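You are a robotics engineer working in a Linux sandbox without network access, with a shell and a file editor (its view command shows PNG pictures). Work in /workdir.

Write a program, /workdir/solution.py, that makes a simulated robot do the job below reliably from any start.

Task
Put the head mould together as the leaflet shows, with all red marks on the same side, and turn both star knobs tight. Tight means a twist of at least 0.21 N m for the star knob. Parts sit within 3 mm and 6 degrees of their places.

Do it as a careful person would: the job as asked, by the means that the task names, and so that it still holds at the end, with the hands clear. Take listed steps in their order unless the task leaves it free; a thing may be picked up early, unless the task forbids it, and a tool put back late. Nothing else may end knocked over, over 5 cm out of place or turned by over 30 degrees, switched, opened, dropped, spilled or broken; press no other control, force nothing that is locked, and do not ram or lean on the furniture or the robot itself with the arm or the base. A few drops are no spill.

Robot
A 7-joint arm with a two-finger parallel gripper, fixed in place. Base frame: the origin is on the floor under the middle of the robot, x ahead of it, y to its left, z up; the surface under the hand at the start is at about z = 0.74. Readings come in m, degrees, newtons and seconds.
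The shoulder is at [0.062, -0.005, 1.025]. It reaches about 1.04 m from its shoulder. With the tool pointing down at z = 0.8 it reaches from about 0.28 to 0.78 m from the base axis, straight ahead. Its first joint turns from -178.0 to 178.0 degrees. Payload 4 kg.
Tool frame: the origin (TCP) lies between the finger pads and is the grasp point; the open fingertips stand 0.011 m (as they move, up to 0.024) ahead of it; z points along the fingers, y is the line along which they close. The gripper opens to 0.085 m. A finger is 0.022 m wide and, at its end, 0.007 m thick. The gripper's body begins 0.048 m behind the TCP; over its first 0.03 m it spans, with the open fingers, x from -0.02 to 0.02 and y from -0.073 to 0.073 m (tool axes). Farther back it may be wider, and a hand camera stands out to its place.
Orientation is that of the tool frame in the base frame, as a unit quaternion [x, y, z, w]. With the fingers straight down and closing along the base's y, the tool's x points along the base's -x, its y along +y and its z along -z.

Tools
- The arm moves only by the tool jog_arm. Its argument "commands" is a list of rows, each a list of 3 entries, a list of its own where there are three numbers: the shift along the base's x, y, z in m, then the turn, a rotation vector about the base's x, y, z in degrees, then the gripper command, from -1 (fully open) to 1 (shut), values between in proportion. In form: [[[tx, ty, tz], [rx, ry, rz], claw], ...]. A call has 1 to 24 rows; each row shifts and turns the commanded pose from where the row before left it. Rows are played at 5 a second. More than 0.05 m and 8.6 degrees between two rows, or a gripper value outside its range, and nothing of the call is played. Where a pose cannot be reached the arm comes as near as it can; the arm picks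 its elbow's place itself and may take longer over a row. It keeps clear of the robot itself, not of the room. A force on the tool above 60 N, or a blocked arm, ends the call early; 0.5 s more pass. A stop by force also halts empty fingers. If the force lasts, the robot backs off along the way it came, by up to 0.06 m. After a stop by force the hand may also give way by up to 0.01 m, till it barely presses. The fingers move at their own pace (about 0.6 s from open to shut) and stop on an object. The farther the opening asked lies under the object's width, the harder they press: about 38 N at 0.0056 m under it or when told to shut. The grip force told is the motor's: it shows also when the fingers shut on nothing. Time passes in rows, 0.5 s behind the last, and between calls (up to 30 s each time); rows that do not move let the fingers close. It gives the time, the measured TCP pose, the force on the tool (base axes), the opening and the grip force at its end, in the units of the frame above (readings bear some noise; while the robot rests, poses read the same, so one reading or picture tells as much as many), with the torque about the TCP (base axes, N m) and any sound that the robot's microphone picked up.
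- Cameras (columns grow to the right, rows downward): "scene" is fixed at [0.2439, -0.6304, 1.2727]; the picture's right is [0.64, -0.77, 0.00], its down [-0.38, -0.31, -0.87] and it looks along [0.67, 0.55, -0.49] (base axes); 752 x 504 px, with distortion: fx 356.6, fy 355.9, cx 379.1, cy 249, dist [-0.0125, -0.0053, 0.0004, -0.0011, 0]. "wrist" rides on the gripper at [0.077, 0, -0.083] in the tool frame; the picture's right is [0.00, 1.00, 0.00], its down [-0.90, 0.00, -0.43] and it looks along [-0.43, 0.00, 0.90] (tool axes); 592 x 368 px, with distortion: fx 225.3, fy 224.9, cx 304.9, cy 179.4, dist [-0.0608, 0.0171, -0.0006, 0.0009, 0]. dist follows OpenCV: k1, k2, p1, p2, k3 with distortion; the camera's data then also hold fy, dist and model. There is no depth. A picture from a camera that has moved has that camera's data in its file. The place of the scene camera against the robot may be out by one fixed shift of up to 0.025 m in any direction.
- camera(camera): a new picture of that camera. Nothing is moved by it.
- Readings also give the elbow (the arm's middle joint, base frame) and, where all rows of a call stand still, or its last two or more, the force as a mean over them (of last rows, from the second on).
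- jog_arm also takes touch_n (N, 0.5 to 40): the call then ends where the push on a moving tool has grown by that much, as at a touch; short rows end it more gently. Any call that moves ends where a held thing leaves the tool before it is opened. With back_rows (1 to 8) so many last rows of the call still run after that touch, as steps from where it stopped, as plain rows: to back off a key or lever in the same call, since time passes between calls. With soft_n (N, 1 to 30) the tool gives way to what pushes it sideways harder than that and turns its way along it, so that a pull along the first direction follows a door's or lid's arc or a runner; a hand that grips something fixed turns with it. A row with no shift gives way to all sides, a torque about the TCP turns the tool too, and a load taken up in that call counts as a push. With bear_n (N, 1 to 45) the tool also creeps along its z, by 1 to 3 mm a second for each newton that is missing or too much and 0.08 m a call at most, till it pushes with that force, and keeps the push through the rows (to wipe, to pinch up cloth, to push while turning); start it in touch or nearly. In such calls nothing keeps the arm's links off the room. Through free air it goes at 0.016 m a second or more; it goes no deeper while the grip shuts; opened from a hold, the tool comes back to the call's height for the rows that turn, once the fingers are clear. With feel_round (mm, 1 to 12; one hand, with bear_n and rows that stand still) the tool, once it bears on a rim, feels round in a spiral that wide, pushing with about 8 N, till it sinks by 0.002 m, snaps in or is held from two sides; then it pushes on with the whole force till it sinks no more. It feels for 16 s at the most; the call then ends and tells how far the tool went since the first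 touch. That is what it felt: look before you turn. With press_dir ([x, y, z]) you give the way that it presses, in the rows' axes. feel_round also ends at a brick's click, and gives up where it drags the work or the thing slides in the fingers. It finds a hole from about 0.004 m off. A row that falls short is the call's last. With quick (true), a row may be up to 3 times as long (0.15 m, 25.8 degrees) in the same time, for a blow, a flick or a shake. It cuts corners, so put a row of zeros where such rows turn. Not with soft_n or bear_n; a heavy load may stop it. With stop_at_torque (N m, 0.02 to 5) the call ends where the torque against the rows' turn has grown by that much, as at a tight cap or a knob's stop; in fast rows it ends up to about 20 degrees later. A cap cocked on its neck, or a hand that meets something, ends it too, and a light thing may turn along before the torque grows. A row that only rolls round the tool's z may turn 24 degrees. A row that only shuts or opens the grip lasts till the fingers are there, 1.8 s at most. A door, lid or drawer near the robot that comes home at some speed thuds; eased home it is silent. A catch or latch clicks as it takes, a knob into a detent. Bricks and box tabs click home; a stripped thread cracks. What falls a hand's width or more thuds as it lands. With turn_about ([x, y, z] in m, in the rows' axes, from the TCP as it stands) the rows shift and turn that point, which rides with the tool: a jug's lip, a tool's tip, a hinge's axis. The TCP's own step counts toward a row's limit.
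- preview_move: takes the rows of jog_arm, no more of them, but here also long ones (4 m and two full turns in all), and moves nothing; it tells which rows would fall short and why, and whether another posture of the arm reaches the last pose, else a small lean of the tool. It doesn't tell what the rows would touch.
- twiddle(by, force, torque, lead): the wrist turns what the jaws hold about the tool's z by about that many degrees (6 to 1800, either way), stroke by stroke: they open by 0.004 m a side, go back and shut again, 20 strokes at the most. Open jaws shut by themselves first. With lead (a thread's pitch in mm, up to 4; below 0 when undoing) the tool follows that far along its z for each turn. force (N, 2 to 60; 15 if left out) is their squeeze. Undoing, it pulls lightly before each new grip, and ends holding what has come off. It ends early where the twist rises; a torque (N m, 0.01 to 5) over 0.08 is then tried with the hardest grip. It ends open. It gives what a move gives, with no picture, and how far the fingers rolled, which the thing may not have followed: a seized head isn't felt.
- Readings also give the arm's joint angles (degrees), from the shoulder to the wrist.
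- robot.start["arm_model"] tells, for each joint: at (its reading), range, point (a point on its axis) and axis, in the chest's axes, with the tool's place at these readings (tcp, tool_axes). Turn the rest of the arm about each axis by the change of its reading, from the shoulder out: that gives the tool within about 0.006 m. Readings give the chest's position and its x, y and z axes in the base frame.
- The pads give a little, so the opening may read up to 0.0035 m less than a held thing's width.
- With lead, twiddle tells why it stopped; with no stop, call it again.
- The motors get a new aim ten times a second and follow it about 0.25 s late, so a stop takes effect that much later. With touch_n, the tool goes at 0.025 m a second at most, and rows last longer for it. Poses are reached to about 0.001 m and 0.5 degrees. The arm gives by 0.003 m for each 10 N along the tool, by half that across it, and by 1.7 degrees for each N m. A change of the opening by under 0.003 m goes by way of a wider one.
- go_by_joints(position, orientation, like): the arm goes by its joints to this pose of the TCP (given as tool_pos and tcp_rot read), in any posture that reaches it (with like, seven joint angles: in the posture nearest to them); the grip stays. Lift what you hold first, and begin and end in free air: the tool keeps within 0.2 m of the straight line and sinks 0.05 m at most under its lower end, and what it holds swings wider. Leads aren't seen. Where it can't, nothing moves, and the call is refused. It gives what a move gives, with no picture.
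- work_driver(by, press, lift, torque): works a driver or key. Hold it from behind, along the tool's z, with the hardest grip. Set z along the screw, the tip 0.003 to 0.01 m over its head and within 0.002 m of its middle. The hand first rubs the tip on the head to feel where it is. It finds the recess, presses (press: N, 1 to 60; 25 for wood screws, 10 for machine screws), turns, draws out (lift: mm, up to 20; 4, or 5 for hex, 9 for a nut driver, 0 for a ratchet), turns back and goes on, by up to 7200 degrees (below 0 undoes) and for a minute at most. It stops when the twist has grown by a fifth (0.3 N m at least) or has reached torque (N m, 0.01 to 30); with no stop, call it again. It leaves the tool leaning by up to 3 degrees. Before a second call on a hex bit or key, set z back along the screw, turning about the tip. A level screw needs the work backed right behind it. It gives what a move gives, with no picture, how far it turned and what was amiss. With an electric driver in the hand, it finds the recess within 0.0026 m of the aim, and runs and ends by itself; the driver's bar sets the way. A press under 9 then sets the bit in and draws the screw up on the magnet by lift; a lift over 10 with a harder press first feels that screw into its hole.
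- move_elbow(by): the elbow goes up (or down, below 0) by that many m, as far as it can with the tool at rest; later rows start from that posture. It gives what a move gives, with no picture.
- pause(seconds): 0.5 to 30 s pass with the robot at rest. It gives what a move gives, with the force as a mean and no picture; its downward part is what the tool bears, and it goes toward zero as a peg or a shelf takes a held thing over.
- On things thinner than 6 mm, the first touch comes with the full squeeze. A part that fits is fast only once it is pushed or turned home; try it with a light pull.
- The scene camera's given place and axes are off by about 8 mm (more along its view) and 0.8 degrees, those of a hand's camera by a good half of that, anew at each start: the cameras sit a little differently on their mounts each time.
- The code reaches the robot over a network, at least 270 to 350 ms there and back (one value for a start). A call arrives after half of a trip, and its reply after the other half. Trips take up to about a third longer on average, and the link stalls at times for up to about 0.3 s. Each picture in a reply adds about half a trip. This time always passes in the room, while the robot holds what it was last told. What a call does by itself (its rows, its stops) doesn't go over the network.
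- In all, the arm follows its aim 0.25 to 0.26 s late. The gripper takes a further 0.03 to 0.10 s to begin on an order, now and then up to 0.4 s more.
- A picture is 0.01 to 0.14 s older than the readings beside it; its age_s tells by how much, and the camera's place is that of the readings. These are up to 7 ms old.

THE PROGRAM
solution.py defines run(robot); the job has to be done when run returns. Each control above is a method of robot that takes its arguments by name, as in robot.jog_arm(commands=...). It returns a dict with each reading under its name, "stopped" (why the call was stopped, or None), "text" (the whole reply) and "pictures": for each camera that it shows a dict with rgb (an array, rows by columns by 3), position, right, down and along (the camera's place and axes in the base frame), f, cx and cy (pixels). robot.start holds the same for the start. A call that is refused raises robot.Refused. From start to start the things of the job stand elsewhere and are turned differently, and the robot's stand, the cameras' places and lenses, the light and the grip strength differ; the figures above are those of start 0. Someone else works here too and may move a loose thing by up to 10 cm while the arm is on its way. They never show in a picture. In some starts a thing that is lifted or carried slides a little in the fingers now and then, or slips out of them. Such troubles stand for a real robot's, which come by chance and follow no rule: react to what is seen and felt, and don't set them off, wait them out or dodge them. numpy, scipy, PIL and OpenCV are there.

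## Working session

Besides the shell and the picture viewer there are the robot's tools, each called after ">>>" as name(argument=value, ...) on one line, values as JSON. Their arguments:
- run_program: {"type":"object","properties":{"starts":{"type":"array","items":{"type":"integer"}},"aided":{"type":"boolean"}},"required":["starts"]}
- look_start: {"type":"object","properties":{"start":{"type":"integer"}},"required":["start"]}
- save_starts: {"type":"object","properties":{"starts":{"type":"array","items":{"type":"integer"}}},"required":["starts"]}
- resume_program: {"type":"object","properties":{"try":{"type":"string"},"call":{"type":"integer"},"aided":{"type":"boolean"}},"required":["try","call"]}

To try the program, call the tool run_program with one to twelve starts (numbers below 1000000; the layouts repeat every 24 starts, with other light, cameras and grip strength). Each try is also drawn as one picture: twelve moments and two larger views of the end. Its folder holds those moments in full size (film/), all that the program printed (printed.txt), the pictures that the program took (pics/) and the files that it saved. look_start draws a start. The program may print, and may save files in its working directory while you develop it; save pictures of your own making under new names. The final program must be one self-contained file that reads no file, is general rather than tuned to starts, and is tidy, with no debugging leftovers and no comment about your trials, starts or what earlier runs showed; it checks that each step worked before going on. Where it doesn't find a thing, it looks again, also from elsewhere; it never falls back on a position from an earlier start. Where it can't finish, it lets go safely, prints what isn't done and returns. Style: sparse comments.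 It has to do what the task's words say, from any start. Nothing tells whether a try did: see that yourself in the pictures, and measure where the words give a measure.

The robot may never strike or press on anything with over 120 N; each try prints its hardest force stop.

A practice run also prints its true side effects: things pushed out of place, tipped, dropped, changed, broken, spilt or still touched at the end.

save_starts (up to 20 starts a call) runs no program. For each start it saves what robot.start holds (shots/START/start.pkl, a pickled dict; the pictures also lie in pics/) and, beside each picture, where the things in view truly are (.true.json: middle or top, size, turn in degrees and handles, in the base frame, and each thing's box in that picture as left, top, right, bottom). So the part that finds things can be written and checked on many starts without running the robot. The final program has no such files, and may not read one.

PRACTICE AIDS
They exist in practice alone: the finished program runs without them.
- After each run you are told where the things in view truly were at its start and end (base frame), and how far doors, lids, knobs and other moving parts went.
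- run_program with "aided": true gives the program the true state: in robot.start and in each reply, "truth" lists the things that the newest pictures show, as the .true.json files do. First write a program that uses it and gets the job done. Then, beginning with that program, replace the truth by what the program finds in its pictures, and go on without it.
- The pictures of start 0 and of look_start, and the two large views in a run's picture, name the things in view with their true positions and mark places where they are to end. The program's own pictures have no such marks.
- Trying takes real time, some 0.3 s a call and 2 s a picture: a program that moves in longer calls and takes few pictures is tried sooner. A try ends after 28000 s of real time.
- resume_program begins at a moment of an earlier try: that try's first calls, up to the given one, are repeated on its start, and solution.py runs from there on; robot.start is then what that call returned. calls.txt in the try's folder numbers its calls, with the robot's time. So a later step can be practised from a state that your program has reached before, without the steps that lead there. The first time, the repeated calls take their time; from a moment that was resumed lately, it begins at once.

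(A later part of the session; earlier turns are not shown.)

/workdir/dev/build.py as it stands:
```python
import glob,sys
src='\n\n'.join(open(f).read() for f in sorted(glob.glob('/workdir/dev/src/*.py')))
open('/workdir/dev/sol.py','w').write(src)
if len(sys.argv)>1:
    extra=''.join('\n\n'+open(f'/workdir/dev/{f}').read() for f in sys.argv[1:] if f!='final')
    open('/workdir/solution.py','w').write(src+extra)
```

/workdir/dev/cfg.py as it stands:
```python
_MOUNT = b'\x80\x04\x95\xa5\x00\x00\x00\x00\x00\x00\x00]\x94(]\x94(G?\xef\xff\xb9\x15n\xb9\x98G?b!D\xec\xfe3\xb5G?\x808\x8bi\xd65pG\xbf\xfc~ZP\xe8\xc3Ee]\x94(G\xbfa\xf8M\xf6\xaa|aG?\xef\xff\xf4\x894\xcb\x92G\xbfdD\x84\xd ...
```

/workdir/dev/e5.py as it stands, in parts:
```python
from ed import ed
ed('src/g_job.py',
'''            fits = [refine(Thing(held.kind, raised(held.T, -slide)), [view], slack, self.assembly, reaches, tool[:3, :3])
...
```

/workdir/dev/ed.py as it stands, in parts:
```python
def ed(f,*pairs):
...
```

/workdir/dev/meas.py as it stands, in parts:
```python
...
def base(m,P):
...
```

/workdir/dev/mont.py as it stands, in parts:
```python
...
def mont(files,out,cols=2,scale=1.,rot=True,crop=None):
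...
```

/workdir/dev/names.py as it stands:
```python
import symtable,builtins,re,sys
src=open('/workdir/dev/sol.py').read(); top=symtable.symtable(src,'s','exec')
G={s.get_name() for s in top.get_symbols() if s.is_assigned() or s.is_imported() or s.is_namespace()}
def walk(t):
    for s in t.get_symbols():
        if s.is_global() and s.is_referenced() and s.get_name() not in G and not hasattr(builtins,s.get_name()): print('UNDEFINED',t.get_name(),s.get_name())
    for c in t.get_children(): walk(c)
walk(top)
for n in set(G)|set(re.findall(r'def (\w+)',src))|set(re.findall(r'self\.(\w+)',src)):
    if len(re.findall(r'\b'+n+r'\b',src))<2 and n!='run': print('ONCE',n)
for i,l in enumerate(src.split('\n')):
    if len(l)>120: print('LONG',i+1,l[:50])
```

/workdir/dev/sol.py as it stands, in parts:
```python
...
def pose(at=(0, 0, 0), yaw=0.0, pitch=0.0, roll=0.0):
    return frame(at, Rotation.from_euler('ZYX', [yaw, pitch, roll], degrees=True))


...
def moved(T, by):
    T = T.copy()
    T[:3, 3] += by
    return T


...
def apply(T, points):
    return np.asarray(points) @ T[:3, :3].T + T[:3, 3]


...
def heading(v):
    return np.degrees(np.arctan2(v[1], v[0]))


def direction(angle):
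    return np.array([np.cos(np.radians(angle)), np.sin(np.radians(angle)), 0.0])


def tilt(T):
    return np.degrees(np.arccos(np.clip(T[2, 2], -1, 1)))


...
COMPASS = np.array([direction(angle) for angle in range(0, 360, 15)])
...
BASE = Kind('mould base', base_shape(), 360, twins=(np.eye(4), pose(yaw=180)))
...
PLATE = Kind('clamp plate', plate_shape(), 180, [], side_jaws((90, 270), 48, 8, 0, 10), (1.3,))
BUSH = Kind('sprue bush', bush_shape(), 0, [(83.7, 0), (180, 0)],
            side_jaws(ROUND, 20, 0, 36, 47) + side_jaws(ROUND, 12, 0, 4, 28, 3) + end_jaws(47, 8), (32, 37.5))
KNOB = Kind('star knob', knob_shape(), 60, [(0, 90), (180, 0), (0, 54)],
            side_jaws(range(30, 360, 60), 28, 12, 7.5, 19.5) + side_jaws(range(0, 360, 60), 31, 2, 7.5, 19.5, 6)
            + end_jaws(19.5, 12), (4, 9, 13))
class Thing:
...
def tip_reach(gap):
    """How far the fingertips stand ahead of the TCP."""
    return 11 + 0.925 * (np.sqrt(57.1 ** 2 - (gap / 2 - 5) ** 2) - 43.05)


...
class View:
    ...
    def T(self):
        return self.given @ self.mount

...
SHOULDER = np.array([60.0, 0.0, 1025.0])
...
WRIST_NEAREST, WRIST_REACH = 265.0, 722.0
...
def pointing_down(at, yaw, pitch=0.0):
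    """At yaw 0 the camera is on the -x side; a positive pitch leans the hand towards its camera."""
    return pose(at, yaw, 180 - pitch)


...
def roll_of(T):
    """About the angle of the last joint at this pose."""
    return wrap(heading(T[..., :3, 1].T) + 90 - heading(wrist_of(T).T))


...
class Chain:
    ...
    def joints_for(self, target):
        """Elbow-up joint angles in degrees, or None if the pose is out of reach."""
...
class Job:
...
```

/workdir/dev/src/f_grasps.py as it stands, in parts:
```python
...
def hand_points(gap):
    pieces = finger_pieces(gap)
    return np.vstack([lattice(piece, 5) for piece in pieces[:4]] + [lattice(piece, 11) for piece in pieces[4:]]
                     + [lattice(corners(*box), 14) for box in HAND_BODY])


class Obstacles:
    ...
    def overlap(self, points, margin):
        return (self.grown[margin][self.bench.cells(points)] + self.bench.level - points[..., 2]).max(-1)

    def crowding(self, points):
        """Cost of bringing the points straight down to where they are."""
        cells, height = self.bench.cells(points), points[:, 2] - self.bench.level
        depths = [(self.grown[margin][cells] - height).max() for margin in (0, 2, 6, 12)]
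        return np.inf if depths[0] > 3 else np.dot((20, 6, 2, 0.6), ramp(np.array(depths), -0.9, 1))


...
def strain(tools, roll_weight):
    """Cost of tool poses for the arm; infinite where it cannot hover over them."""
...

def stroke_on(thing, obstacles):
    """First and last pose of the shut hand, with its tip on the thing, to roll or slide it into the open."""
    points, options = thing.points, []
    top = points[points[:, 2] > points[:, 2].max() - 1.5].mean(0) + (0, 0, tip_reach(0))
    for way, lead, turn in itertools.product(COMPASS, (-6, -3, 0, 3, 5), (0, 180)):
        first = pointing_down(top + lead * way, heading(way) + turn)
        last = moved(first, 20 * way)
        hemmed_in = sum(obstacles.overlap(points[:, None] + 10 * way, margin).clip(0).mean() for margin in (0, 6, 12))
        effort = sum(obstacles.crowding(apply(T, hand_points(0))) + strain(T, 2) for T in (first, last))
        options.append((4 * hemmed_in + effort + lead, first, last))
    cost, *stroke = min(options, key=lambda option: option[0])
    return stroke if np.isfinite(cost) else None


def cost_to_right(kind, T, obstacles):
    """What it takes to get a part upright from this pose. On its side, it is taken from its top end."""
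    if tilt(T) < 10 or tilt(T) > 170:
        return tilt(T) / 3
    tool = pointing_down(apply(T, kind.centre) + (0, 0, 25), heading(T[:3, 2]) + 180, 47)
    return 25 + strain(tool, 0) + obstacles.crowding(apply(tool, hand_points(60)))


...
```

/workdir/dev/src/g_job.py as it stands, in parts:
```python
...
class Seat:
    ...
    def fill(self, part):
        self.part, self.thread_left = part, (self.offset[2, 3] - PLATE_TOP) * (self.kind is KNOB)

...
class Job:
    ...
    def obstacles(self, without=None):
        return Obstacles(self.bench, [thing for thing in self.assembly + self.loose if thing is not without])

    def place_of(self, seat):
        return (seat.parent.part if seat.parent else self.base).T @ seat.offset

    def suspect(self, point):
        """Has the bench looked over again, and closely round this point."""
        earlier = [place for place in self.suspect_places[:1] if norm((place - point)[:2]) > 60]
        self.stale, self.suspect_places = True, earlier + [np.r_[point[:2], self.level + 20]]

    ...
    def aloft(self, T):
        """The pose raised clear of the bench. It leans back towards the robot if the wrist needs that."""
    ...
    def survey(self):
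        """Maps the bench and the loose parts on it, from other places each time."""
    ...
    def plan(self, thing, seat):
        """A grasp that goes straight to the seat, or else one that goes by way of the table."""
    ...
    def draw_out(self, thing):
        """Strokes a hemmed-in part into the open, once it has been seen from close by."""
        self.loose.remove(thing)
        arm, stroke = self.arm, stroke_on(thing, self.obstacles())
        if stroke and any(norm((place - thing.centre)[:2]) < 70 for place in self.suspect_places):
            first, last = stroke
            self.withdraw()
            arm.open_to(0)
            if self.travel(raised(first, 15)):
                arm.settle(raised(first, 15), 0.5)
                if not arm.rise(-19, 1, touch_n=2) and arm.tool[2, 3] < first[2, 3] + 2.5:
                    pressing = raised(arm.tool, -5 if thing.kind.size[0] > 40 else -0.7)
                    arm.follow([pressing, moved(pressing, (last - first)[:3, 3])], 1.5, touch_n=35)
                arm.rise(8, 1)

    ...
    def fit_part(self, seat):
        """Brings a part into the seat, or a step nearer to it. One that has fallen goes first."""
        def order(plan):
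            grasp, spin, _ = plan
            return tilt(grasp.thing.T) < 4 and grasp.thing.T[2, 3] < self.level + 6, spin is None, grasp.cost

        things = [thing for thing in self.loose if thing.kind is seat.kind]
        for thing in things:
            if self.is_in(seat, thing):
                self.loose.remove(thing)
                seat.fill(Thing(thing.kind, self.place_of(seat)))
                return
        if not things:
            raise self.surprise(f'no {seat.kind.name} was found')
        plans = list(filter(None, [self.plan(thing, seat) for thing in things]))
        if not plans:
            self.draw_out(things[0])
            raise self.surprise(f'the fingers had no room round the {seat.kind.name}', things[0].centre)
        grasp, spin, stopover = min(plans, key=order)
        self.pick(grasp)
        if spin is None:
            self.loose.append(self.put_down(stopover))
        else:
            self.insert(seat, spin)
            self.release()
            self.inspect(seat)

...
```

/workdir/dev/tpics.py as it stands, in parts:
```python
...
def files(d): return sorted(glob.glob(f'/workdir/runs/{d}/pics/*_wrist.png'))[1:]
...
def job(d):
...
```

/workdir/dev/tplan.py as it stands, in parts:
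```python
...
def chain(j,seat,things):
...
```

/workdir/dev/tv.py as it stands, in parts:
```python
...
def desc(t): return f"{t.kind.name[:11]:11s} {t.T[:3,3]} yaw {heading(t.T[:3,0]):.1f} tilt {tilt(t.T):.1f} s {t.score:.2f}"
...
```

View /workdir/runs/037_start1015/film.png

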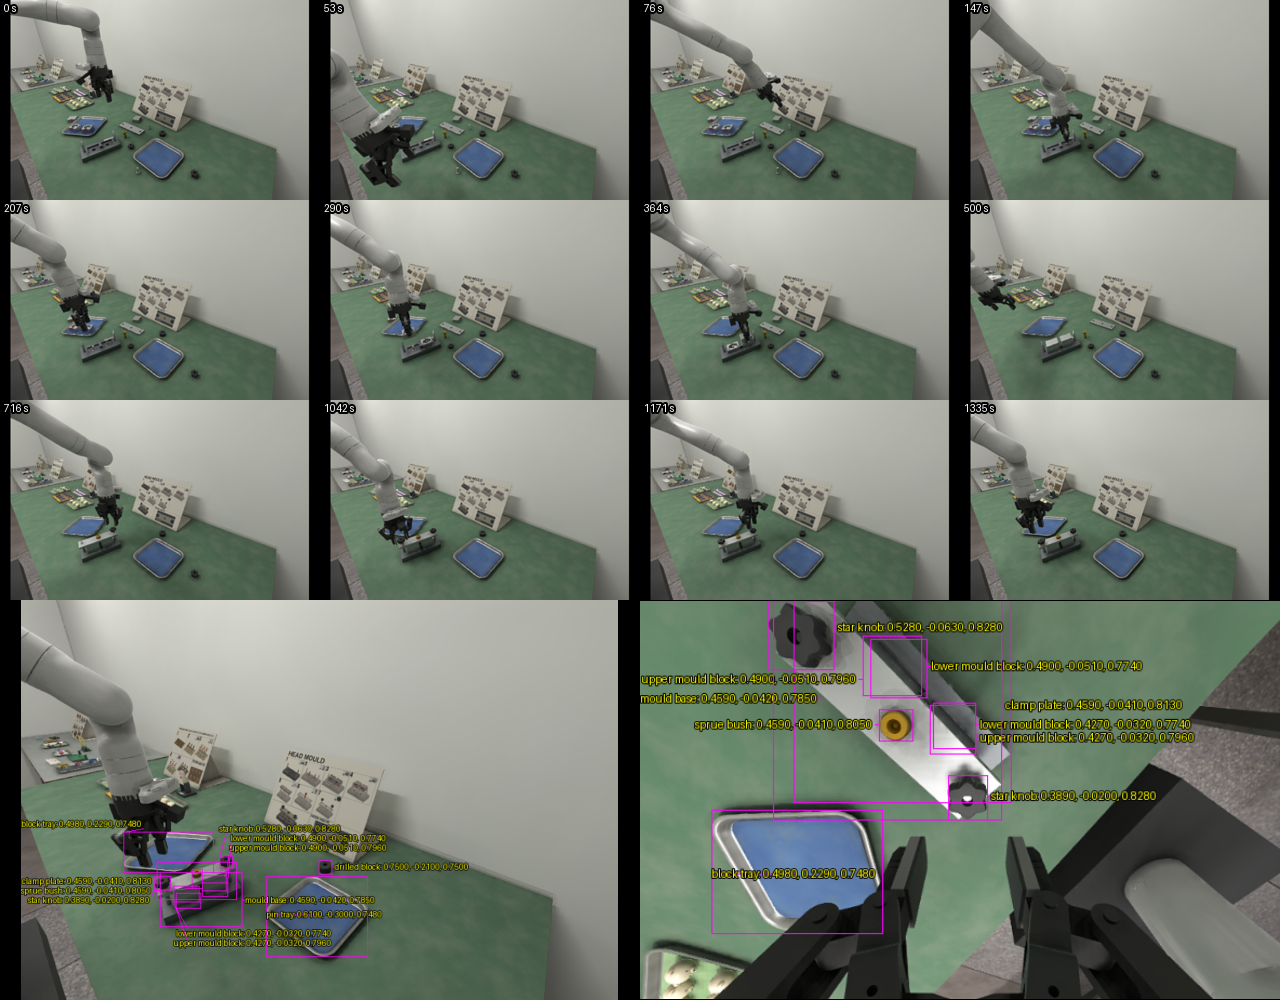

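View /workdir/runs/038_start1019/film.png

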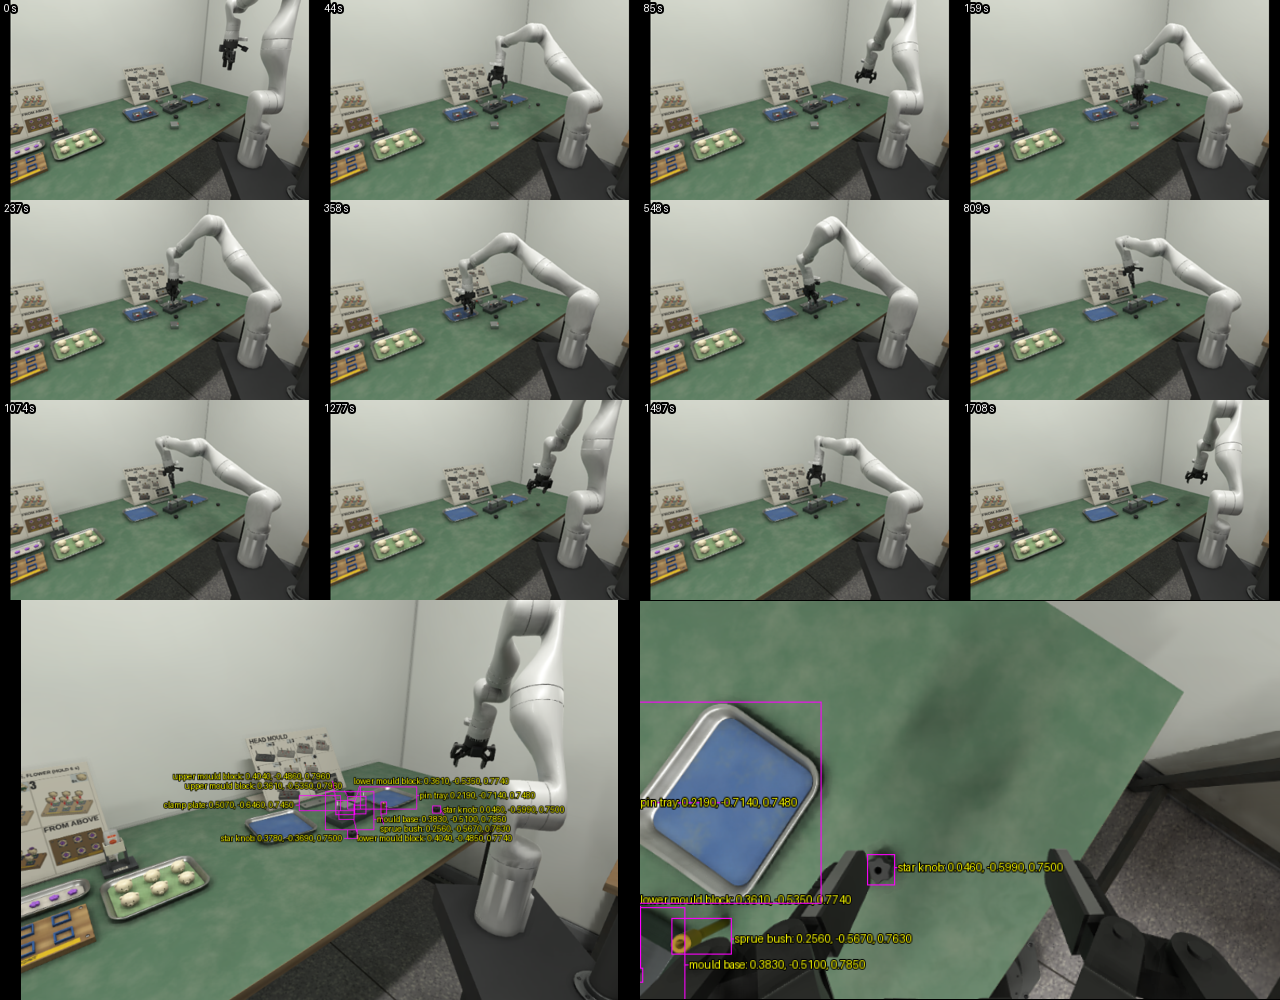

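View /workdir/runs/038_start1020/film.png

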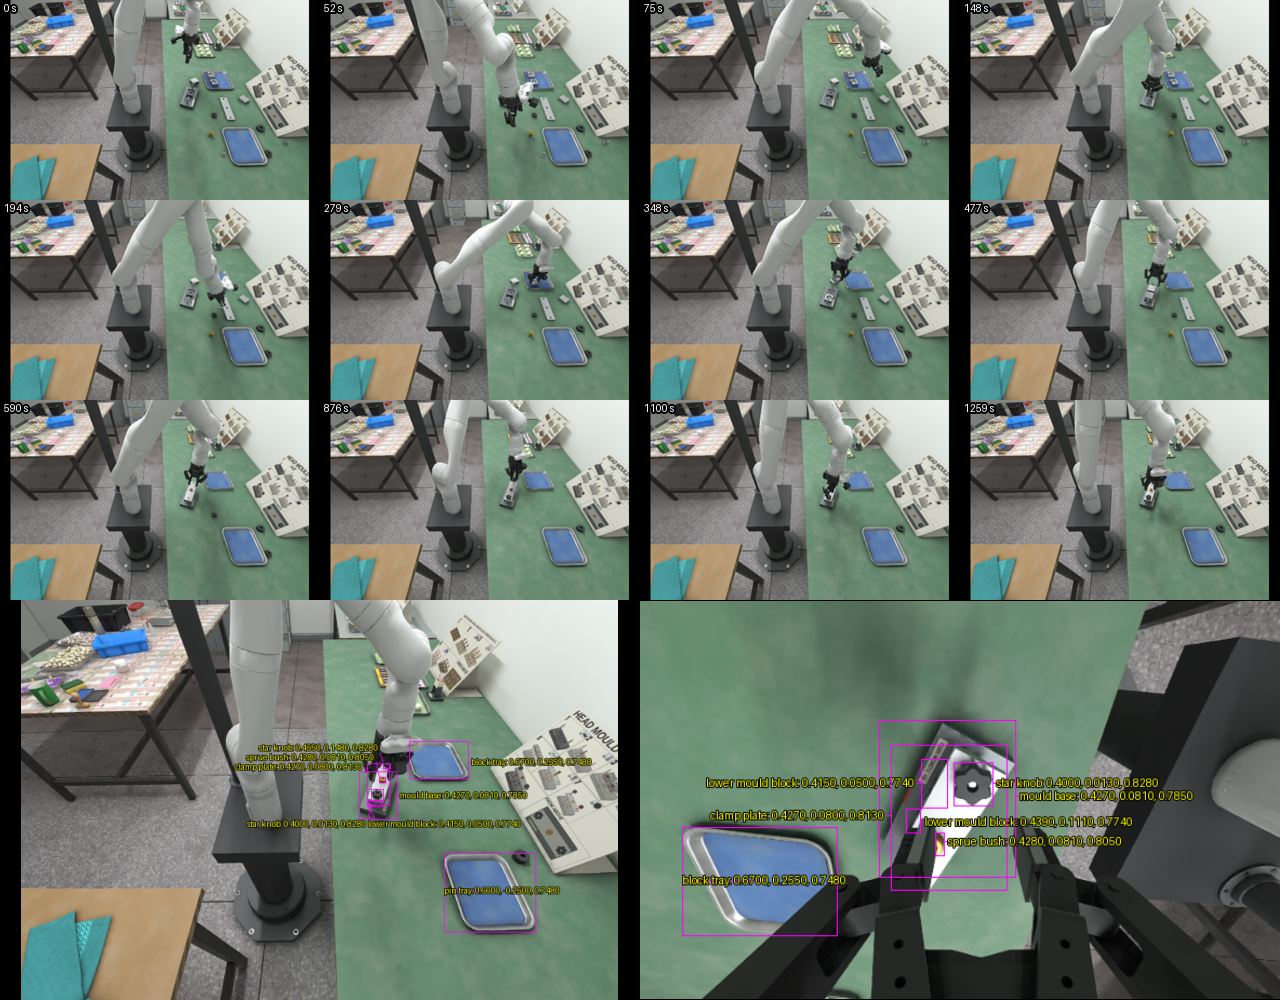

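```bash
cd /workdir; ls runs/038_start1019/pics | wc -l; cat dev/tpics.py; cat dev/mont.py; cat dev/tv.py; grep -n camera runs/038_start1019/calls.txt | awk '{printf "%d:%s/%s ", NR, $1, $2}' | cut -c1-2500
```

```text
410
from tv import *
import json,glob
st=pickle.load(open('/workdir/shots/0/start.pkl','rb'))
def camT(p): return frame(np.array(p['position'])*1000,Rotation.from_matrix(np.array([p['right'],p['down'],p['along']]).T))
CT=inv(toolof(st))@camT(st['pictures']['wrist'])
class R: start=st; Refused=ValueError
def files(d): return sorted(glob.glob(f'/workdir/runs/{d}/pics/*_wrist.png'))[1:]
def pv(f,mount,gap=85):
    p=json.load(open(f[:-3]+'json')); p['rgb']=cv2.imread(f)[...,::-1]
    return View(p,camT(p)@inv(CT),gap,mount)
def job(d):
    j=Job(R); j.F=files(d); j.pos=0
    def view_from(eye,yaw,pitch,back=0.):
        target=j.aloft(pointing_down(eye,yaw,pitch)@pose(-CAMERA_AT-back*CAMERA_ALONG))
        v=pv(j.F[j.pos],j.arm.mount)
        if norm((v.tool-target)[:3,3])>45 or norm(turn_between(v.tool,target))>8: return []
        j.pos+=1; return [v]
    j.view_from=view_from
    return j
import cv2,sys,numpy as np,os
def mont(files,out,cols=2,scale=1.,rot=True,crop=None):
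    ims=[]
    for f in files:
        im=cv2.imread(f) if isinstance(f,str) else f
        if crop: im=im[crop[1]:crop[3],crop[0]:crop[2]]
        if rot: im=im[::-1,::-1]
        im=cv2.resize(im,None,fx=scale,fy=scale,interpolation=cv2.INTER_CUBIC if scale>1 else cv2.INTER_AREA)
        if isinstance(f,str): cv2.putText(im,os.path.basename(f)[:12],(3,14),0,0.5,(0,255,255),1)
        ims.append(im)
    h=max(i.shape[0] for i in ims);w=max(i.shape[1] for i in ims)
    ims=[np.pad(i,((0,h-i.shape[0]),(0,w-i.shape[1]),(0,0))) for i in ims]
    while len(ims)%cols: ims.append(ims[0]*0)
    cv2.imwrite(out,np.vstack([np.hstack(ims[i:i+cols]) for i in range(0,len(ims),cols)]))
if __name__=='__main__':
    import argparse
    p=argparse.ArgumentParser();p.add_argument('f',nargs='+');p.add_argument('-o',default='/tmp/a.png');p.add_argument('-c',type=int,default=2);p.add_argument('-s',type=float,default=1);p.add_argument('-n',action='store_true');p.add_argument('--crop',type=int,nargs=4)
    a=p.parse_args();mont(a.f,a.o,a.c,a.s,not a.n,a.crop)
import pickle,time,sys,os
from sol import *
from mont import mont
np.set_printoptions(precision=2,suppress=True,linewidth=170)
def toolof(r): return frame(np.array(r['tool_pos'])*1000,Rotation.from_quat(r['tcp_rot']))
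def load(d,mount=None):
    L=pickle.load(open(f'/workdir/runs/{d}/log.pkl','rb')); mount=np.eye(4) if mount is None else mount
    V=[]
    for tag,r,p,t in L:
        v=View(p,toolof(r),r['finger_gap']*1000,mount); v.tag=tag; v.truth=t; V.append(v)
    return V,mount
KN={'mould base':BASE,'core pin':PIN,'lower mould block':LOWER,'upper mould block':UPPER,'clamp plate':PLATE,'sprue bush':BUSH,'star knob':KNOB}
def truth(V):
    seen={}
    for v in V:
        for t in v.truth or []: seen[(t['name'],tuple(t['centre']))]=t
    return [Thing(KN[t['name']],pose((t['centre'][0]*1000,t['centre'][1]*1000,t['foot_top_z'][0]*1000),t['yaw'])) for t in seen.values() if t['name'] in KN]
def draw(v,things,sc=1,crop=None,others=False,mask=True):
    im=v.image[...,::-1].clip(0,255).astype(np.uint8).copy()
    im=(255*(im/255.)**0.75).astype(np.uint8)
    if mask: im[v.clear==0,2]=np.minimum(im[v.clear==0,2],215)+40
    lo=np.zeros(2)
    if crop:
        c=v.project(things[0].centre); lo=np.clip(c-crop,0,np.array(im.shape[1::-1])-2*crop).astype(int); im=im[lo[1]:lo[1]+2*crop,lo[0]:lo[0]+2*crop]
    im=cv2.resize(im,None,fx=sc,fy=sc,interpolation=cv2.INTER_CUBIC)
    for t in things:
        p=v.outline(t,[o for o in things if o is not t] if others else ())[0]
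        for q in (v.project(p)-lo+0.5)*sc-0.5:
            cv2.circle(im,(int(round(q[0])),int(round(q[1]))),1 if sc>2 else 0,(255,0,255),-1)
    return im
def desc(t): return f"{t.kind.name[:11]:11s} {t.T[:3,3]} yaw {heading(t.T[:3,0]):.1f} tilt {tilt(t.T):.1f} s {t.score:.2f}"
KK={k.name:k for k in KN.values()}
_L={}
def log(d):
    if d not in _L: _L.clear(); _L[d]=pickle.load(open(f'/workdir/runs/{d}/log.pkl','rb'))
    return _L[d]
def get(d,i):
    s,r,p,t=log(d)[i]; v=View(p,toolof(r),min(85,max(0,r['finger_gap']*1000)),log(d)[-1][0]['mount']); v.truth=t; v.tags=s['tags']; v.r=r
    mk=lambda e: e and Thing(KK[e[0]],e[1])
    v.base=mk(s['base']); v.loose=[mk(e) for e in s['loose']]; v.seats=[mk(e) for e in s['seats']]; v.held=[mk(e) for e in s['held']]
    return v
def nearest(v,things,kind=None): return min([t for t in things if t and (kind is None or t.kind is kind)],key=lambda t:norm(t.centre[:2]-v.tool[:2,3]))
def parts(t,v,others=()):
    p,tg,sp,c=v.outline(t,others); return f"s {judge(t,[v],others).score:.2f} edge {v.agreement(p[None],tg[None])[0].mean():.2f} col {[(int(k),round(float(v.colour_at(sp[c==k],c[c==k])[0].mean()),2),int((c==k).sum())) for k in np.unique(c)]}"
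1:3:3/7.2 2:6:6/14.8 3:9:9/24.1 4:12:12/31.2 5:15:15/38.2 6:18:18/45.3 7:21:21/55.8 8:24:24/59.6 9:27:27/63.5 10:30:30/67.3 11:33:33/71.9 12:36:36/75.5 13:39:39/79.1 14:42:42/82.6 15:45:45/86.3 16:49:49/125.2 17:51:51/127.5 18:59:59/140.7 19:63:63/146.1 20:76:76/163.3 21:81:81/181.9 22:83:83/184.3 23:92:92/200.0 24:100:100/221.5 25:102:102/223.8 26:110:110/235.6 27:118:118/248.8 28:121:121/255.8 29:124:124/262.9 30:127:127/270.0 31:130:130/279.2 32:133:133/283.5 33:136:136/287.7 34:139:139/292.3 35:142:142/295.8 36:145:145/299.6 37:148:148/304.7 38:151:151/308.3 39:155:155/346.4 40:157:157/348.7 41:170:170/371.2 42:174:174/376.7 43:186:186/393.6 44:191:191/406.8 45:193:193/409.2 46:208:208/433.1 47:212:212/439.1 48:218:218/448.6 49:223:223/460.0 50:225:225/462.6 51:233:233/477.7 52:237:237/483.2 53:250:250/500.4 54:255:255/511.7 55:257:257/514.2 56:270:270/534.4 57:274:274/540.1 58:285:285/554.4 59:290:290/562.1 60:292:292/564.5 61:300:300/578.6 62:303:303/585.5 63:306:306/592.7 64:309:309/599.5 65:312:312/608.6 66:315:315/612.5 67:318:318/616.6 68:321:321/621.1 69:324:324/624.7 70:327:327/628.2 71:330:330/632.0 72:333:333/635.8 73:336:336/674.6 74:339:339/681.6 75:342:342/688.9 76:345:345/695.7 77:348:348/711.0 78:351:351/717.7 79:354:354/725.0 80:357:357/731.7 81:360:360/740.6 82:363:363/744.5 83:366:366/748.5 84:369:369/752.6 85:372:372/757.1 86:375:375/760.8 87:378:378/764.5 88:381:381/768.3 89:384:384/771.9 90:387:387/810.9 91:390:390/817.8 92:393:393/825.0 93:396:396/831.8 94:399:399/847.1 95:402:402/853.8 96:405:405/861.1 97:408:408/867.8 98:411:411/876.9 99:414:414/880.9 100:417:417/885.0 101:420:420/889.5 102:423:423/893.2 103:426:426/896.8 104:429:429/900.5 105:432:432/904.1 106:435:435/943.2 107:438:438/950.0 108:441:441/957.3 109:444:444/964.2 110:447:447/979.4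 111:450:450/986.4 112:453:453/993.6 113:456:456/1000.4 114:459:459/1009.3 115:462:462/1013.3 116:465:465/1017.4 117:468:468/1021.7 118:471:471/1025.5 119:474:474/1029.1 120:477:477/1032.7 121:480:480/1036.3 122:483:483/1075.3 123:486:486/1082.0 124:489:489/1089.3 125:492:492/1096.2 126:495:495/1111.5 127:498:498/1118.3 128:501:501/1125.5 129:504:504/1132.3 130:507:507/1141.2 131:510:510/1145.2 132:513:513/1149.1 133:516:516/1153.2 134:519:519/1157.8 135:522:522/1162.8 136:525:525/1166.5 137:528:528/1170.2 138:531:531/1173.7 139:534:534/1212.7 140:537:537/1219.4 141:540:540/1226.5 142:543:543/1233.4 143:546:546/1248.6 144:549:549/1255.3 145:552:552/1262.6 146:555:555/1269.3 147:558:558/12
```

```bash
cd /workdir/dev; cat > /tmp/t.py <<'E'
from tpics import *
F=files('038_start1019'); print(len(F))
mont([F[i] for i in (58,59,60,61,62,69)],'/tmp/a.png',2,1.)
E
./py /tmp/t.py; sed -n 286,300p ../runs/038_start1019/calls.txt; sed -n 208,224p ../runs/038_start1019/calls.txt
```

```text
203
286 556.3 s jog_arm
287 557.4 s jog_arm
288 560.6 s go_by_joints
289 561.7 s jog_arm
290 562.1 s camera
291 564.2 s jog_arm
292 564.5 s camera
293 565.8 s jog_arm
294 568.3 s jog_arm
295 569.7 s jog_arm
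296 571.3 s jog_arm
297 573.6 s jog_arm
298 577.0 s go_by_joints
299 578.3 s jog_arm
300 578.6 s camera
208 433.1 s camera
209 435.7 s jog_arm
210 437.4 s jog_arm
211 438.8 s jog_arm
212 439.1 s camera
213 440.8 s jog_arm
214 444.4 s jog_arm
215 445.7 s jog_arm
216 447.2 s jog_arm
217 448.3 s jog_arm
218 448.6 s camera
219 453.9 s jog_arm
220 455.6 s jog_arm
221 458.7 s go_by_joints
222 459.7 s jog_arm
223 460.0 s camera
224 462.2 s jog_arm
```

View /tmp/a.png

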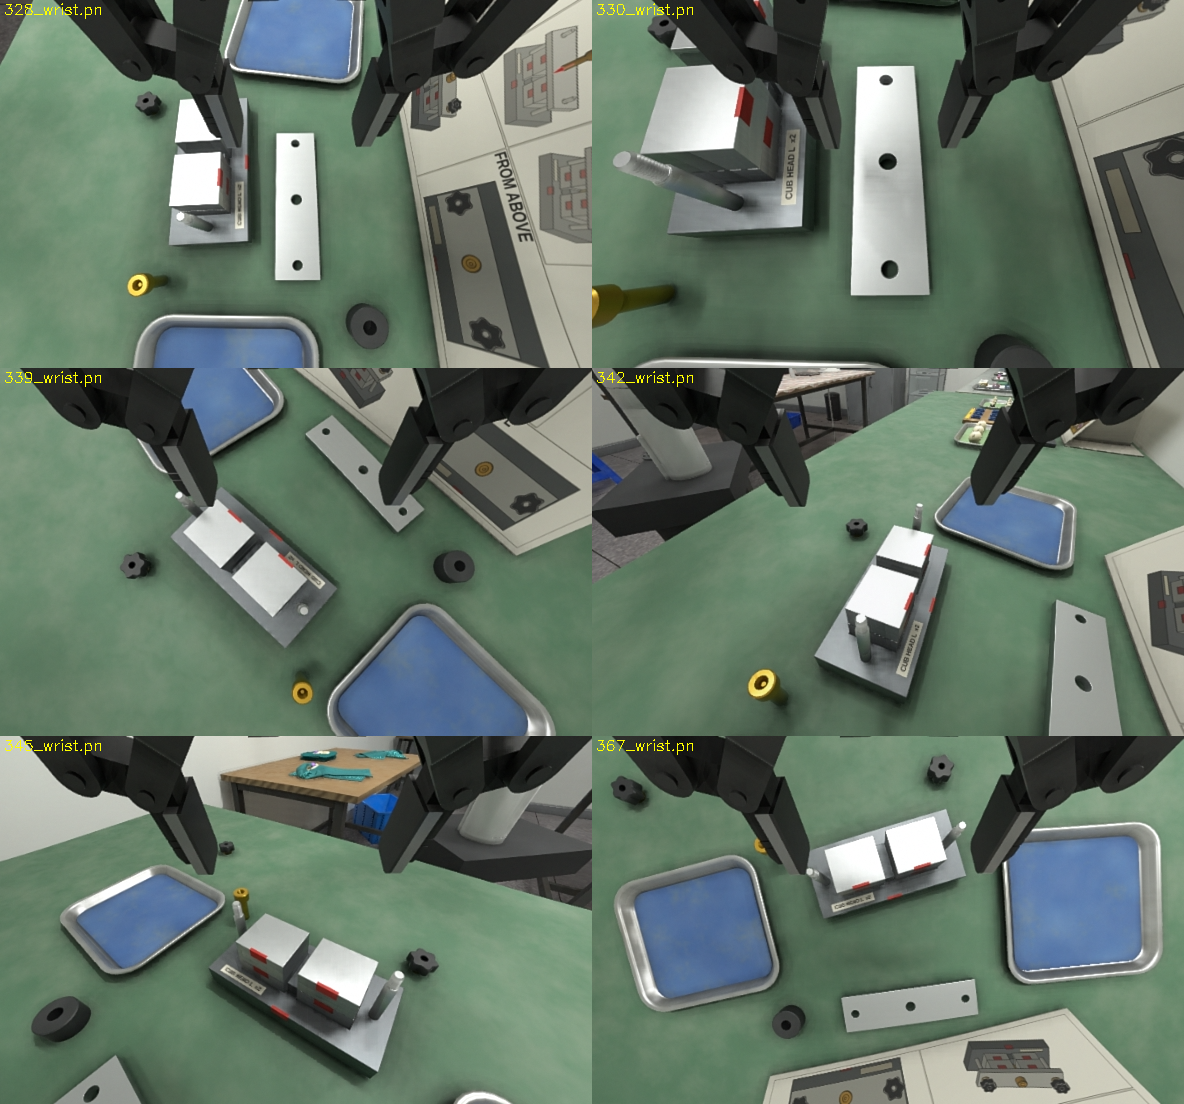

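```bash
cd /workdir/dev; cat > /tmp/e.py <<'E'
from ed import ed
s=open('src/f_grasps.py').read()
a=s.index('def stroke_on'); b=s.index('def cost_to_right')
s=s[:a]+'''def stroke_on(thing, obstacles):
    """First and last pose of the shut hand, with its tip on the thing, to draw it into the open and within reach."""
    points, options = thing.points, []
    top = points[points[:, 2] > points[:, 2].max() - 1.5].mean(0)
    for way, length in itertools.product(COMPASS, (20, 50, 80)):
        passing = points[:, None] + np.outer(np.arange(10, length, 10), way)
        hemmed_in = sum(obstacles.overlap(passing, margin).clip(0).mean() for margin in (0, 6, 12))
        remote = max(0, norm((top + length * way - SHOULDER)[:2]) - WRIST_REACH)
        for lead, turn, pitch in itertools.product((-6, -3, 0, 3, 5), (0, 180), (0, 16, -16, 30, -30)):
            tip = np.array([11 * np.sign(pitch), 0, tip_reach(0)])
            first = pointing_down(top + lead * way, heading(way) + turn, pitch) @ pose(-tip)
            poses = [moved(first, part * length * way) for part in (0, 0.5, 1)]
            effort = np.mean([obstacles.crowding(apply(T, hand_points(0))) + strain(T, 2) for T in poses])
            cost = 4 * hemmed_in + remote / 3 + 2 * effort + lead + abs(pitch) / 2 + length / 20
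            options.append((cost, first, poses[-1]))
    cost, *stroke = min(options, key=lambda option: option[0])
    return stroke if np.isfinite(cost) else None


'''+s[b:]
open('src/f_grasps.py','w').write(s)
ed('src/g_job.py','Strokes a hemmed-in part into the open, once it has been seen from close by.','Strokes a part that cannot be grasped into the open, once it has been seen from close by.',
 "f'the fingers had no room round the {seat.kind.name}'","f'the fingers could not get round the {seat.kind.name}'")
E
./py /tmp/e.py; python3 build.py
cat > /tmp/t.py <<'E'
from tpics import *
j=job('038_start1019'); j.survey(); print(j.pos,desc(j.base),j.arm.mount[:3,3]); [print(desc(t)) for t in j.loose]
open('/workdir/dev/cfg.py','w').write('_MOUNT, _BASE = %r, %r\n' % (j.arm.mount.tolist(), j.base.T.tolist()))
for seat in j.seats[:6]: seat.fill(Thing(seat.kind,j.place_of(seat)))
j.loose=[t for t in j.loose if t.kind in (BUSH,KNOB)]
j.suspect(np.array([425,-607,740.])); j.pos=60; next(j.survey_turns); j.survey(); print(j.pos); [print(desc(t)) for t in j.loose]
p=[t for t in j.loose if t.kind is PLATE][0]
def show(p):
    t0=time.time(); st=stroke_on(p,j.obstacles(p))
    print(desc(p),'plan',bool(j.plan(p,j.seats[6])),'stroke',st and (st[0][:3,3],(st[1]-st[0])[:3,3],round(180-tilt(st[0])),round(roll_of(st[0])),j.arm.chain.joints_for(j.aloft(st[0])) is not None),round(time.time()-t0,1)); return st
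st=show(p); T=p.T
p.T=moved(T,(st[1]-st[0])[:3,3]); show(p)
p.T=moved(T,(10,-15,0)); show(p)
p.T=j.base.T@pose((10,-68,0)); show(p)
p.T=j.base.T@pose((10,68,0)); show(p)
E
./py /tmp/t.py
```

```text
15 mould base  [ 382.6  -510.51  740.01] yaw 48.5 tilt 0.0 s 0.73 [ 5.68 -3.14  2.97]
clamp plate [ 425.1  -607.29  740.18] yaw 45.5 tilt 0.0 s 0.86
lower block [ 568.89 -406.36  744.13] yaw -135.6 tilt 0.0 s 0.66
lower block [ 636.42 -356.3   744.13] yaw -151.4 tilt 0.0 s 0.64
upper block [ 388.89 -259.34  739.8 ] yaw -82.9 tilt 0.0 s 0.66
upper block [ 515.6  -627.05  740.29] yaw 142.6 tilt 0.0 s 0.60
core pin    [ 122.61 -552.    740.  ] yaw -0.3 tilt 0.0 s 0.56
star knob   [ 378.22 -369.55  740.13] yaw 43.0 tilt 0.0 s 0.46
star knob   [  45.94 -599.01  740.19] yaw 11.2 tilt 0.0 s 0.49
sprue bush  [ 256.16 -566.8   739.95] yaw -1.4 tilt 0.0 s 0.50
core pin    [ 298.63 -818.85  740.09] yaw -0.1 tilt 0.0 s 0.45
64
star knob   [ 378.13 -369.69  740.  ] yaw 43.4 tilt 0.0 s 0.40
star knob   [  46.25 -598.6   740.18] yaw 10.1 tilt 0.0 s 0.18
sprue bush  [ 256.02 -566.9   739.99] yaw -2.0 tilt 0.0 s 0.44
clamp plate [ 506.63 -646.85  740.17] yaw 39.8 tilt 0.0 s 0.79
clamp plate [ 506.63 -646.85  740.17] yaw 39.8 tilt 0.0 s 0.79 plan False stroke (array([ 513.71, -653.94,  776.07]), array([-56.57,  56.57,   0.  ]), 16, -169, True) 4.4
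clamp plate [ 450.06 -590.28  740.17] yaw 39.8 tilt 0.0 s 0.79 plan True stroke (array([ 453.06, -595.48,  773.96]), array([-10.  ,  17.32,   0.  ]), 0, -3, True) 5.3
clamp plate [ 516.63 -661.85  740.17] yaw 39.8 tilt 0.0 s 0.79 plan False stroke (array([ 518.44, -665.  ,  776.27]), array([-40.  ,  69.28,   0.  ]), 30, -6, True) 4.7
clamp plate [ 440.04 -548.14  740.01] yaw 48.6 tilt 0.0 s 0.79 plan False stroke (array([ 435.8 , -543.89,  773.81]), array([ 14.14, -14.14,   0.  ]), 0, 10, True) 3.9
clamp plate [ 338.06 -458.16  740.01] yaw 48.6 tilt 0.0 s 0.79 plan False stroke (array([ 344.06, -458.16,  773.8 ]), array([-20.,   0.,   0.]), 0, 58, True) 3.2
```

```bash
cd /workdir/dev; sed -i 's|lead + abs(pitch) / 2 + length / 20|lead + abs(pitch) / 5 + length / 20|' src/f_grasps.py; python3 build.py; ./py /tmp/t.py | tail -5
cat > res2.py <<'E'
_survey = Job.survey
def _survey2(s):
    first = s.bench is None
    if first:
        def fb():
            base = Thing(BASE, np.array(_BASE))
            s.arm.mount[:] = _MOUNT
            s.base, s.level = base, base.T[2, 3]
            for seat in s.seats[:6]: seat.fill(Thing(seat.kind, s.place_of(seat)))
            return []
        s.find_base = fb; s.calibrate = lambda b, v, r: b
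        s.suspect(np.array([507, -646, 740]))
    _survey(s)
Job.survey = _survey2
Job.finished = property(lambda s: all(x.done for x in s.seats[:7]))
_as = Job.step
_n = [0]
def _step(s):
    _n[0] += 1
    if _n[0] > 4: raise RuntimeError('enough')
    _as(s)
Job.step = _step
E
python3 build.py dbg.py cfg.py res2.py
```

```text
clamp plate [ 506.63 -646.85  740.17] yaw 39.8 tilt 0.0 s 0.79 plan False stroke (array([ 507.57, -650.36,  776.27]), array([-20.71,  77.27,   0.  ]), 30, -24, True) 3.0
clamp plate [ 485.92 -569.58  740.17] yaw 39.8 tilt 0.0 s 0.79 plan True stroke (array([ 494.6 , -574.59,  776.07]), array([-17.32,  10.  ,   0.  ]), 16, 26, True) 4.0
clamp plate [ 516.63 -661.85  740.17] yaw 39.8 tilt 0.0 s 0.79 plan False stroke (array([ 518.44, -665.  ,  776.27]), array([-40.  ,  69.28,   0.  ]), 30, -6, True) 4.3
clamp plate [ 440.04 -548.14  740.01] yaw 48.6 tilt 0.0 s 0.79 plan False stroke (array([ 435.8 , -543.89,  773.81]), array([ 14.14, -14.14,   0.  ]), 0, 10, True) 4.2
clamp plate [ 338.06 -458.16  740.01] yaw 48.6 tilt 0.0 s 0.79 plan False stroke (array([ 344.06, -458.16,  773.8 ]), array([-20.,   0.,   0.]), 0, 58, True) 4.0
```

>>> resume_program(try="038_start1019", call=300, aided=true)

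```text
start 1019: the program ran to its end; ended at 842 s after 127 calls; force stops 0; side effects: none; picture: runs/039_start1019/film.png
truly, at the start (base frame, m): mould base middle [0.383, -0.51, 0.785], turned 49.0 degrees; core pin middle [0.299, -0.819, 0.756], turned -139.0 degrees; lower mould block middle [0.637, -0.356, 0.76], turned -152.0 degrees; upper mould block middle [0.389, -0.259, 0.752], turned -83.0 degrees; core pin middle [0.123, -0.552, 0.756], turned 93.0 degrees; lower mould block middle [0.569, -0.406, 0.76], turned -136.0 degrees; upper mould block middle [0.516, -0.627, 0.752], turned 143.0 degrees; clamp plate middle [0.425, -0.607, 0.745], turned -135.0 degrees; sprue bush middle [0.256, -0.567, 0.763], turned 147.0 degrees; star knob middle [0.378, -0.369, 0.75], turned -17.0 degrees; star knob middle [0.046, -0.599, 0.75], turned -169.0 degrees
truly, at the end (base frame, m): mould base middle [0.383, -0.51, 0.785], turned 49.0 degrees; lower mould block middle [0.404, -0.485, 0.774], turned 48.0 degrees; upper mould block middle [0.361, -0.535, 0.796], turned 48.0 degrees; lower mould block middle [0.361, -0.535, 0.774], turned 48.0 degrees; upper mould block middle [0.404, -0.486, 0.796], turned 48.0 degrees; clamp plate middle [0.383, -0.51, 0.813], turned -131.0 degrees; sprue bush middle [0.256, -0.567, 0.763], turned 147.0 degrees; star knob middle [0.378, -0.369, 0.75], turned -17.0 degrees; star knob middle [0.046, -0.599, 0.75], turned -169.0 degrees; drilled block middle [0.382, -0.75, 0.75], turned -135.0 degrees; pin tray middle [0.219, -0.714, 0.748], turned -135.0 degrees; block tray middle [0.627, -0.413, 0.748], turned -144.0 degrees; leaflet middle [0.614, -0.756, 0.873], turned -135.0 degrees
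Setback: the fingers could not get round the clamp plate.
The mould is together and tight.
```

```bash
cd /workdir; cut -c1-200 runs/039_start1019/dbg.txt | grep -v "^        "; cat > /tmp/t2.py <<'E'
from tpics import *
# reach study: can each kind be planned when moved far out / near in, on an empty bench
j=job('038_start1020'); j.survey(); j.loose=[]; j.bench.clutter[:]=0; j.bench.relief[:]=0; j.bench.floor[:]=0; j.bench.trays[:]=0
for i in (0,2,4,6,7,8):
    for s in j.seats[:i]: s.fill(Thing(s.kind,j.place_of(s)))
    seat=j.seats[i]; out=[]
    for r in (270,310,860,920,980,1020):
        ok=''
        for yaw in ((0,45,90) if seat.kind.period>60 else (0,)):
            t=Thing(seat.kind,pose(r*direction(-35)+(0,0,740),yaw-35)); j.loose=[t]
            p=j.plan(t,seat)
            good=p and j.arm.chain.joints_for(j.aloft(p[0].tool)) is not None
            ok+=('D' if p[1] is not None else 'V') if good else '!' if p else ('s' if stroke_on(t,j.obstacles(t)) else '-')
        out.append(f'{r}:{ok}')
    print(seat.kind.name,*out,flush=True)
E
cd dev; time ./py /tmp/t2.py
```

```text
 642.1   524 #12   choose 
 642.1   525 #12 survey mould [ 382.6 -510.6  740. ] y48.6 t0.0 s1.00 e1.00 mount [ 5.7 -3.1  3. ] 
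 642.1   526 #12 DRAW clamp [ 506.8 -646.8  740.3] y39.7 t0.0 s0.81 e0.86
 671.5   546 #12   stop ['jog'] stopped in row 18: the force on the tool changed by as much  [ 507.8 -650.7  776.2] [-0.7, 0.3, -0.4] gap 0.0 
 688.1   567 #12 SETBACK the fingers could not get round the clamp plate
 758.6   672 #25   choose 
 758.6   673 #25 survey mould [ 382.6 -510.6  740. ] y48.6 t0.0 s1.00 e1.00 mount [ 5.7 -3.1  3. ] 
 758.6   673 #25 PICK clamp [ 485.7 -572.7  740.1] y41.6 t0.0 s0.84 e0.87 w48 lean 0 roll -85 open 18 cost 1.9
 810.6   699 #27   picked gap 48.1 hold [-0.  -0.1 21.7] moved [ 0.1  0.4 -0. ] [-53.3, 74.8, 0.5, 26.9, -0.5, 78.4, -85.2]
 816.6   706 #28   hold [0.  0.  2.5] [-0.  -0.1 -0.1] 0.92
 821.7   713 #29   hold [-0.4  0.   0.1] [-0. -0. -0.] 0.95
 835.9   732 #29   stop ['jog'] stopped in row 11: the force on the tool changed by as much  [ 382.6 -510.4  832.3] [-0.1, -1.0, -1.8] gap 48.1 
 835.9   732 #29   in [ 0.2 -0.  -0. ] [-58.8, 51.0, -2.4, 67.2, 2.3, 61.9, -75.1]
 839.8   739 #30   SEATED clamp [ 382.4 -510.3  808. ] y48.8 t0.0 s0.88 e0.90 [-0.2  0.2 -0. ]
 842.0   740 #30 END
core pin 270:D 310:D 860:D 920:V 980:V 1020:V
lower block 270:DDV 310:DDD 860:DVV 920:VVV 980:V-V 1020:V-V
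upper block 270:DDV 310:DDD 860:DVV 920:VVV 980:V-V 1020:V-V
clamp plate 270:DDD 310:DDD 860:DDs 920:VVs 980:V-- 1020:V--
sprue bush 270:D 310:D 860:D 920:V 980:V 1020:V
star knob 270:D 310:D 860:D 920:V 980:V 1020:V
real	4m19.877s
user	4m12.056s
sys	0m0.617s
```

```bash
cd /workdir/dev; ./py names.py; python3 build.py final; awk 'length>120' ../solution.py | wc -l; grep -c -E "pickle|open\(|truth" ../solution.py; cp ../solution.py final_v4.py; diff final_v3.py final_v4.py | grep -c '^[<>]'; tail -8 ../solution.py
```

```text
0
0
25

def run(robot):
    job = Job(robot)
    try:
        job.assemble()
    finally:
        job.stand_clear()
        job.report()
```

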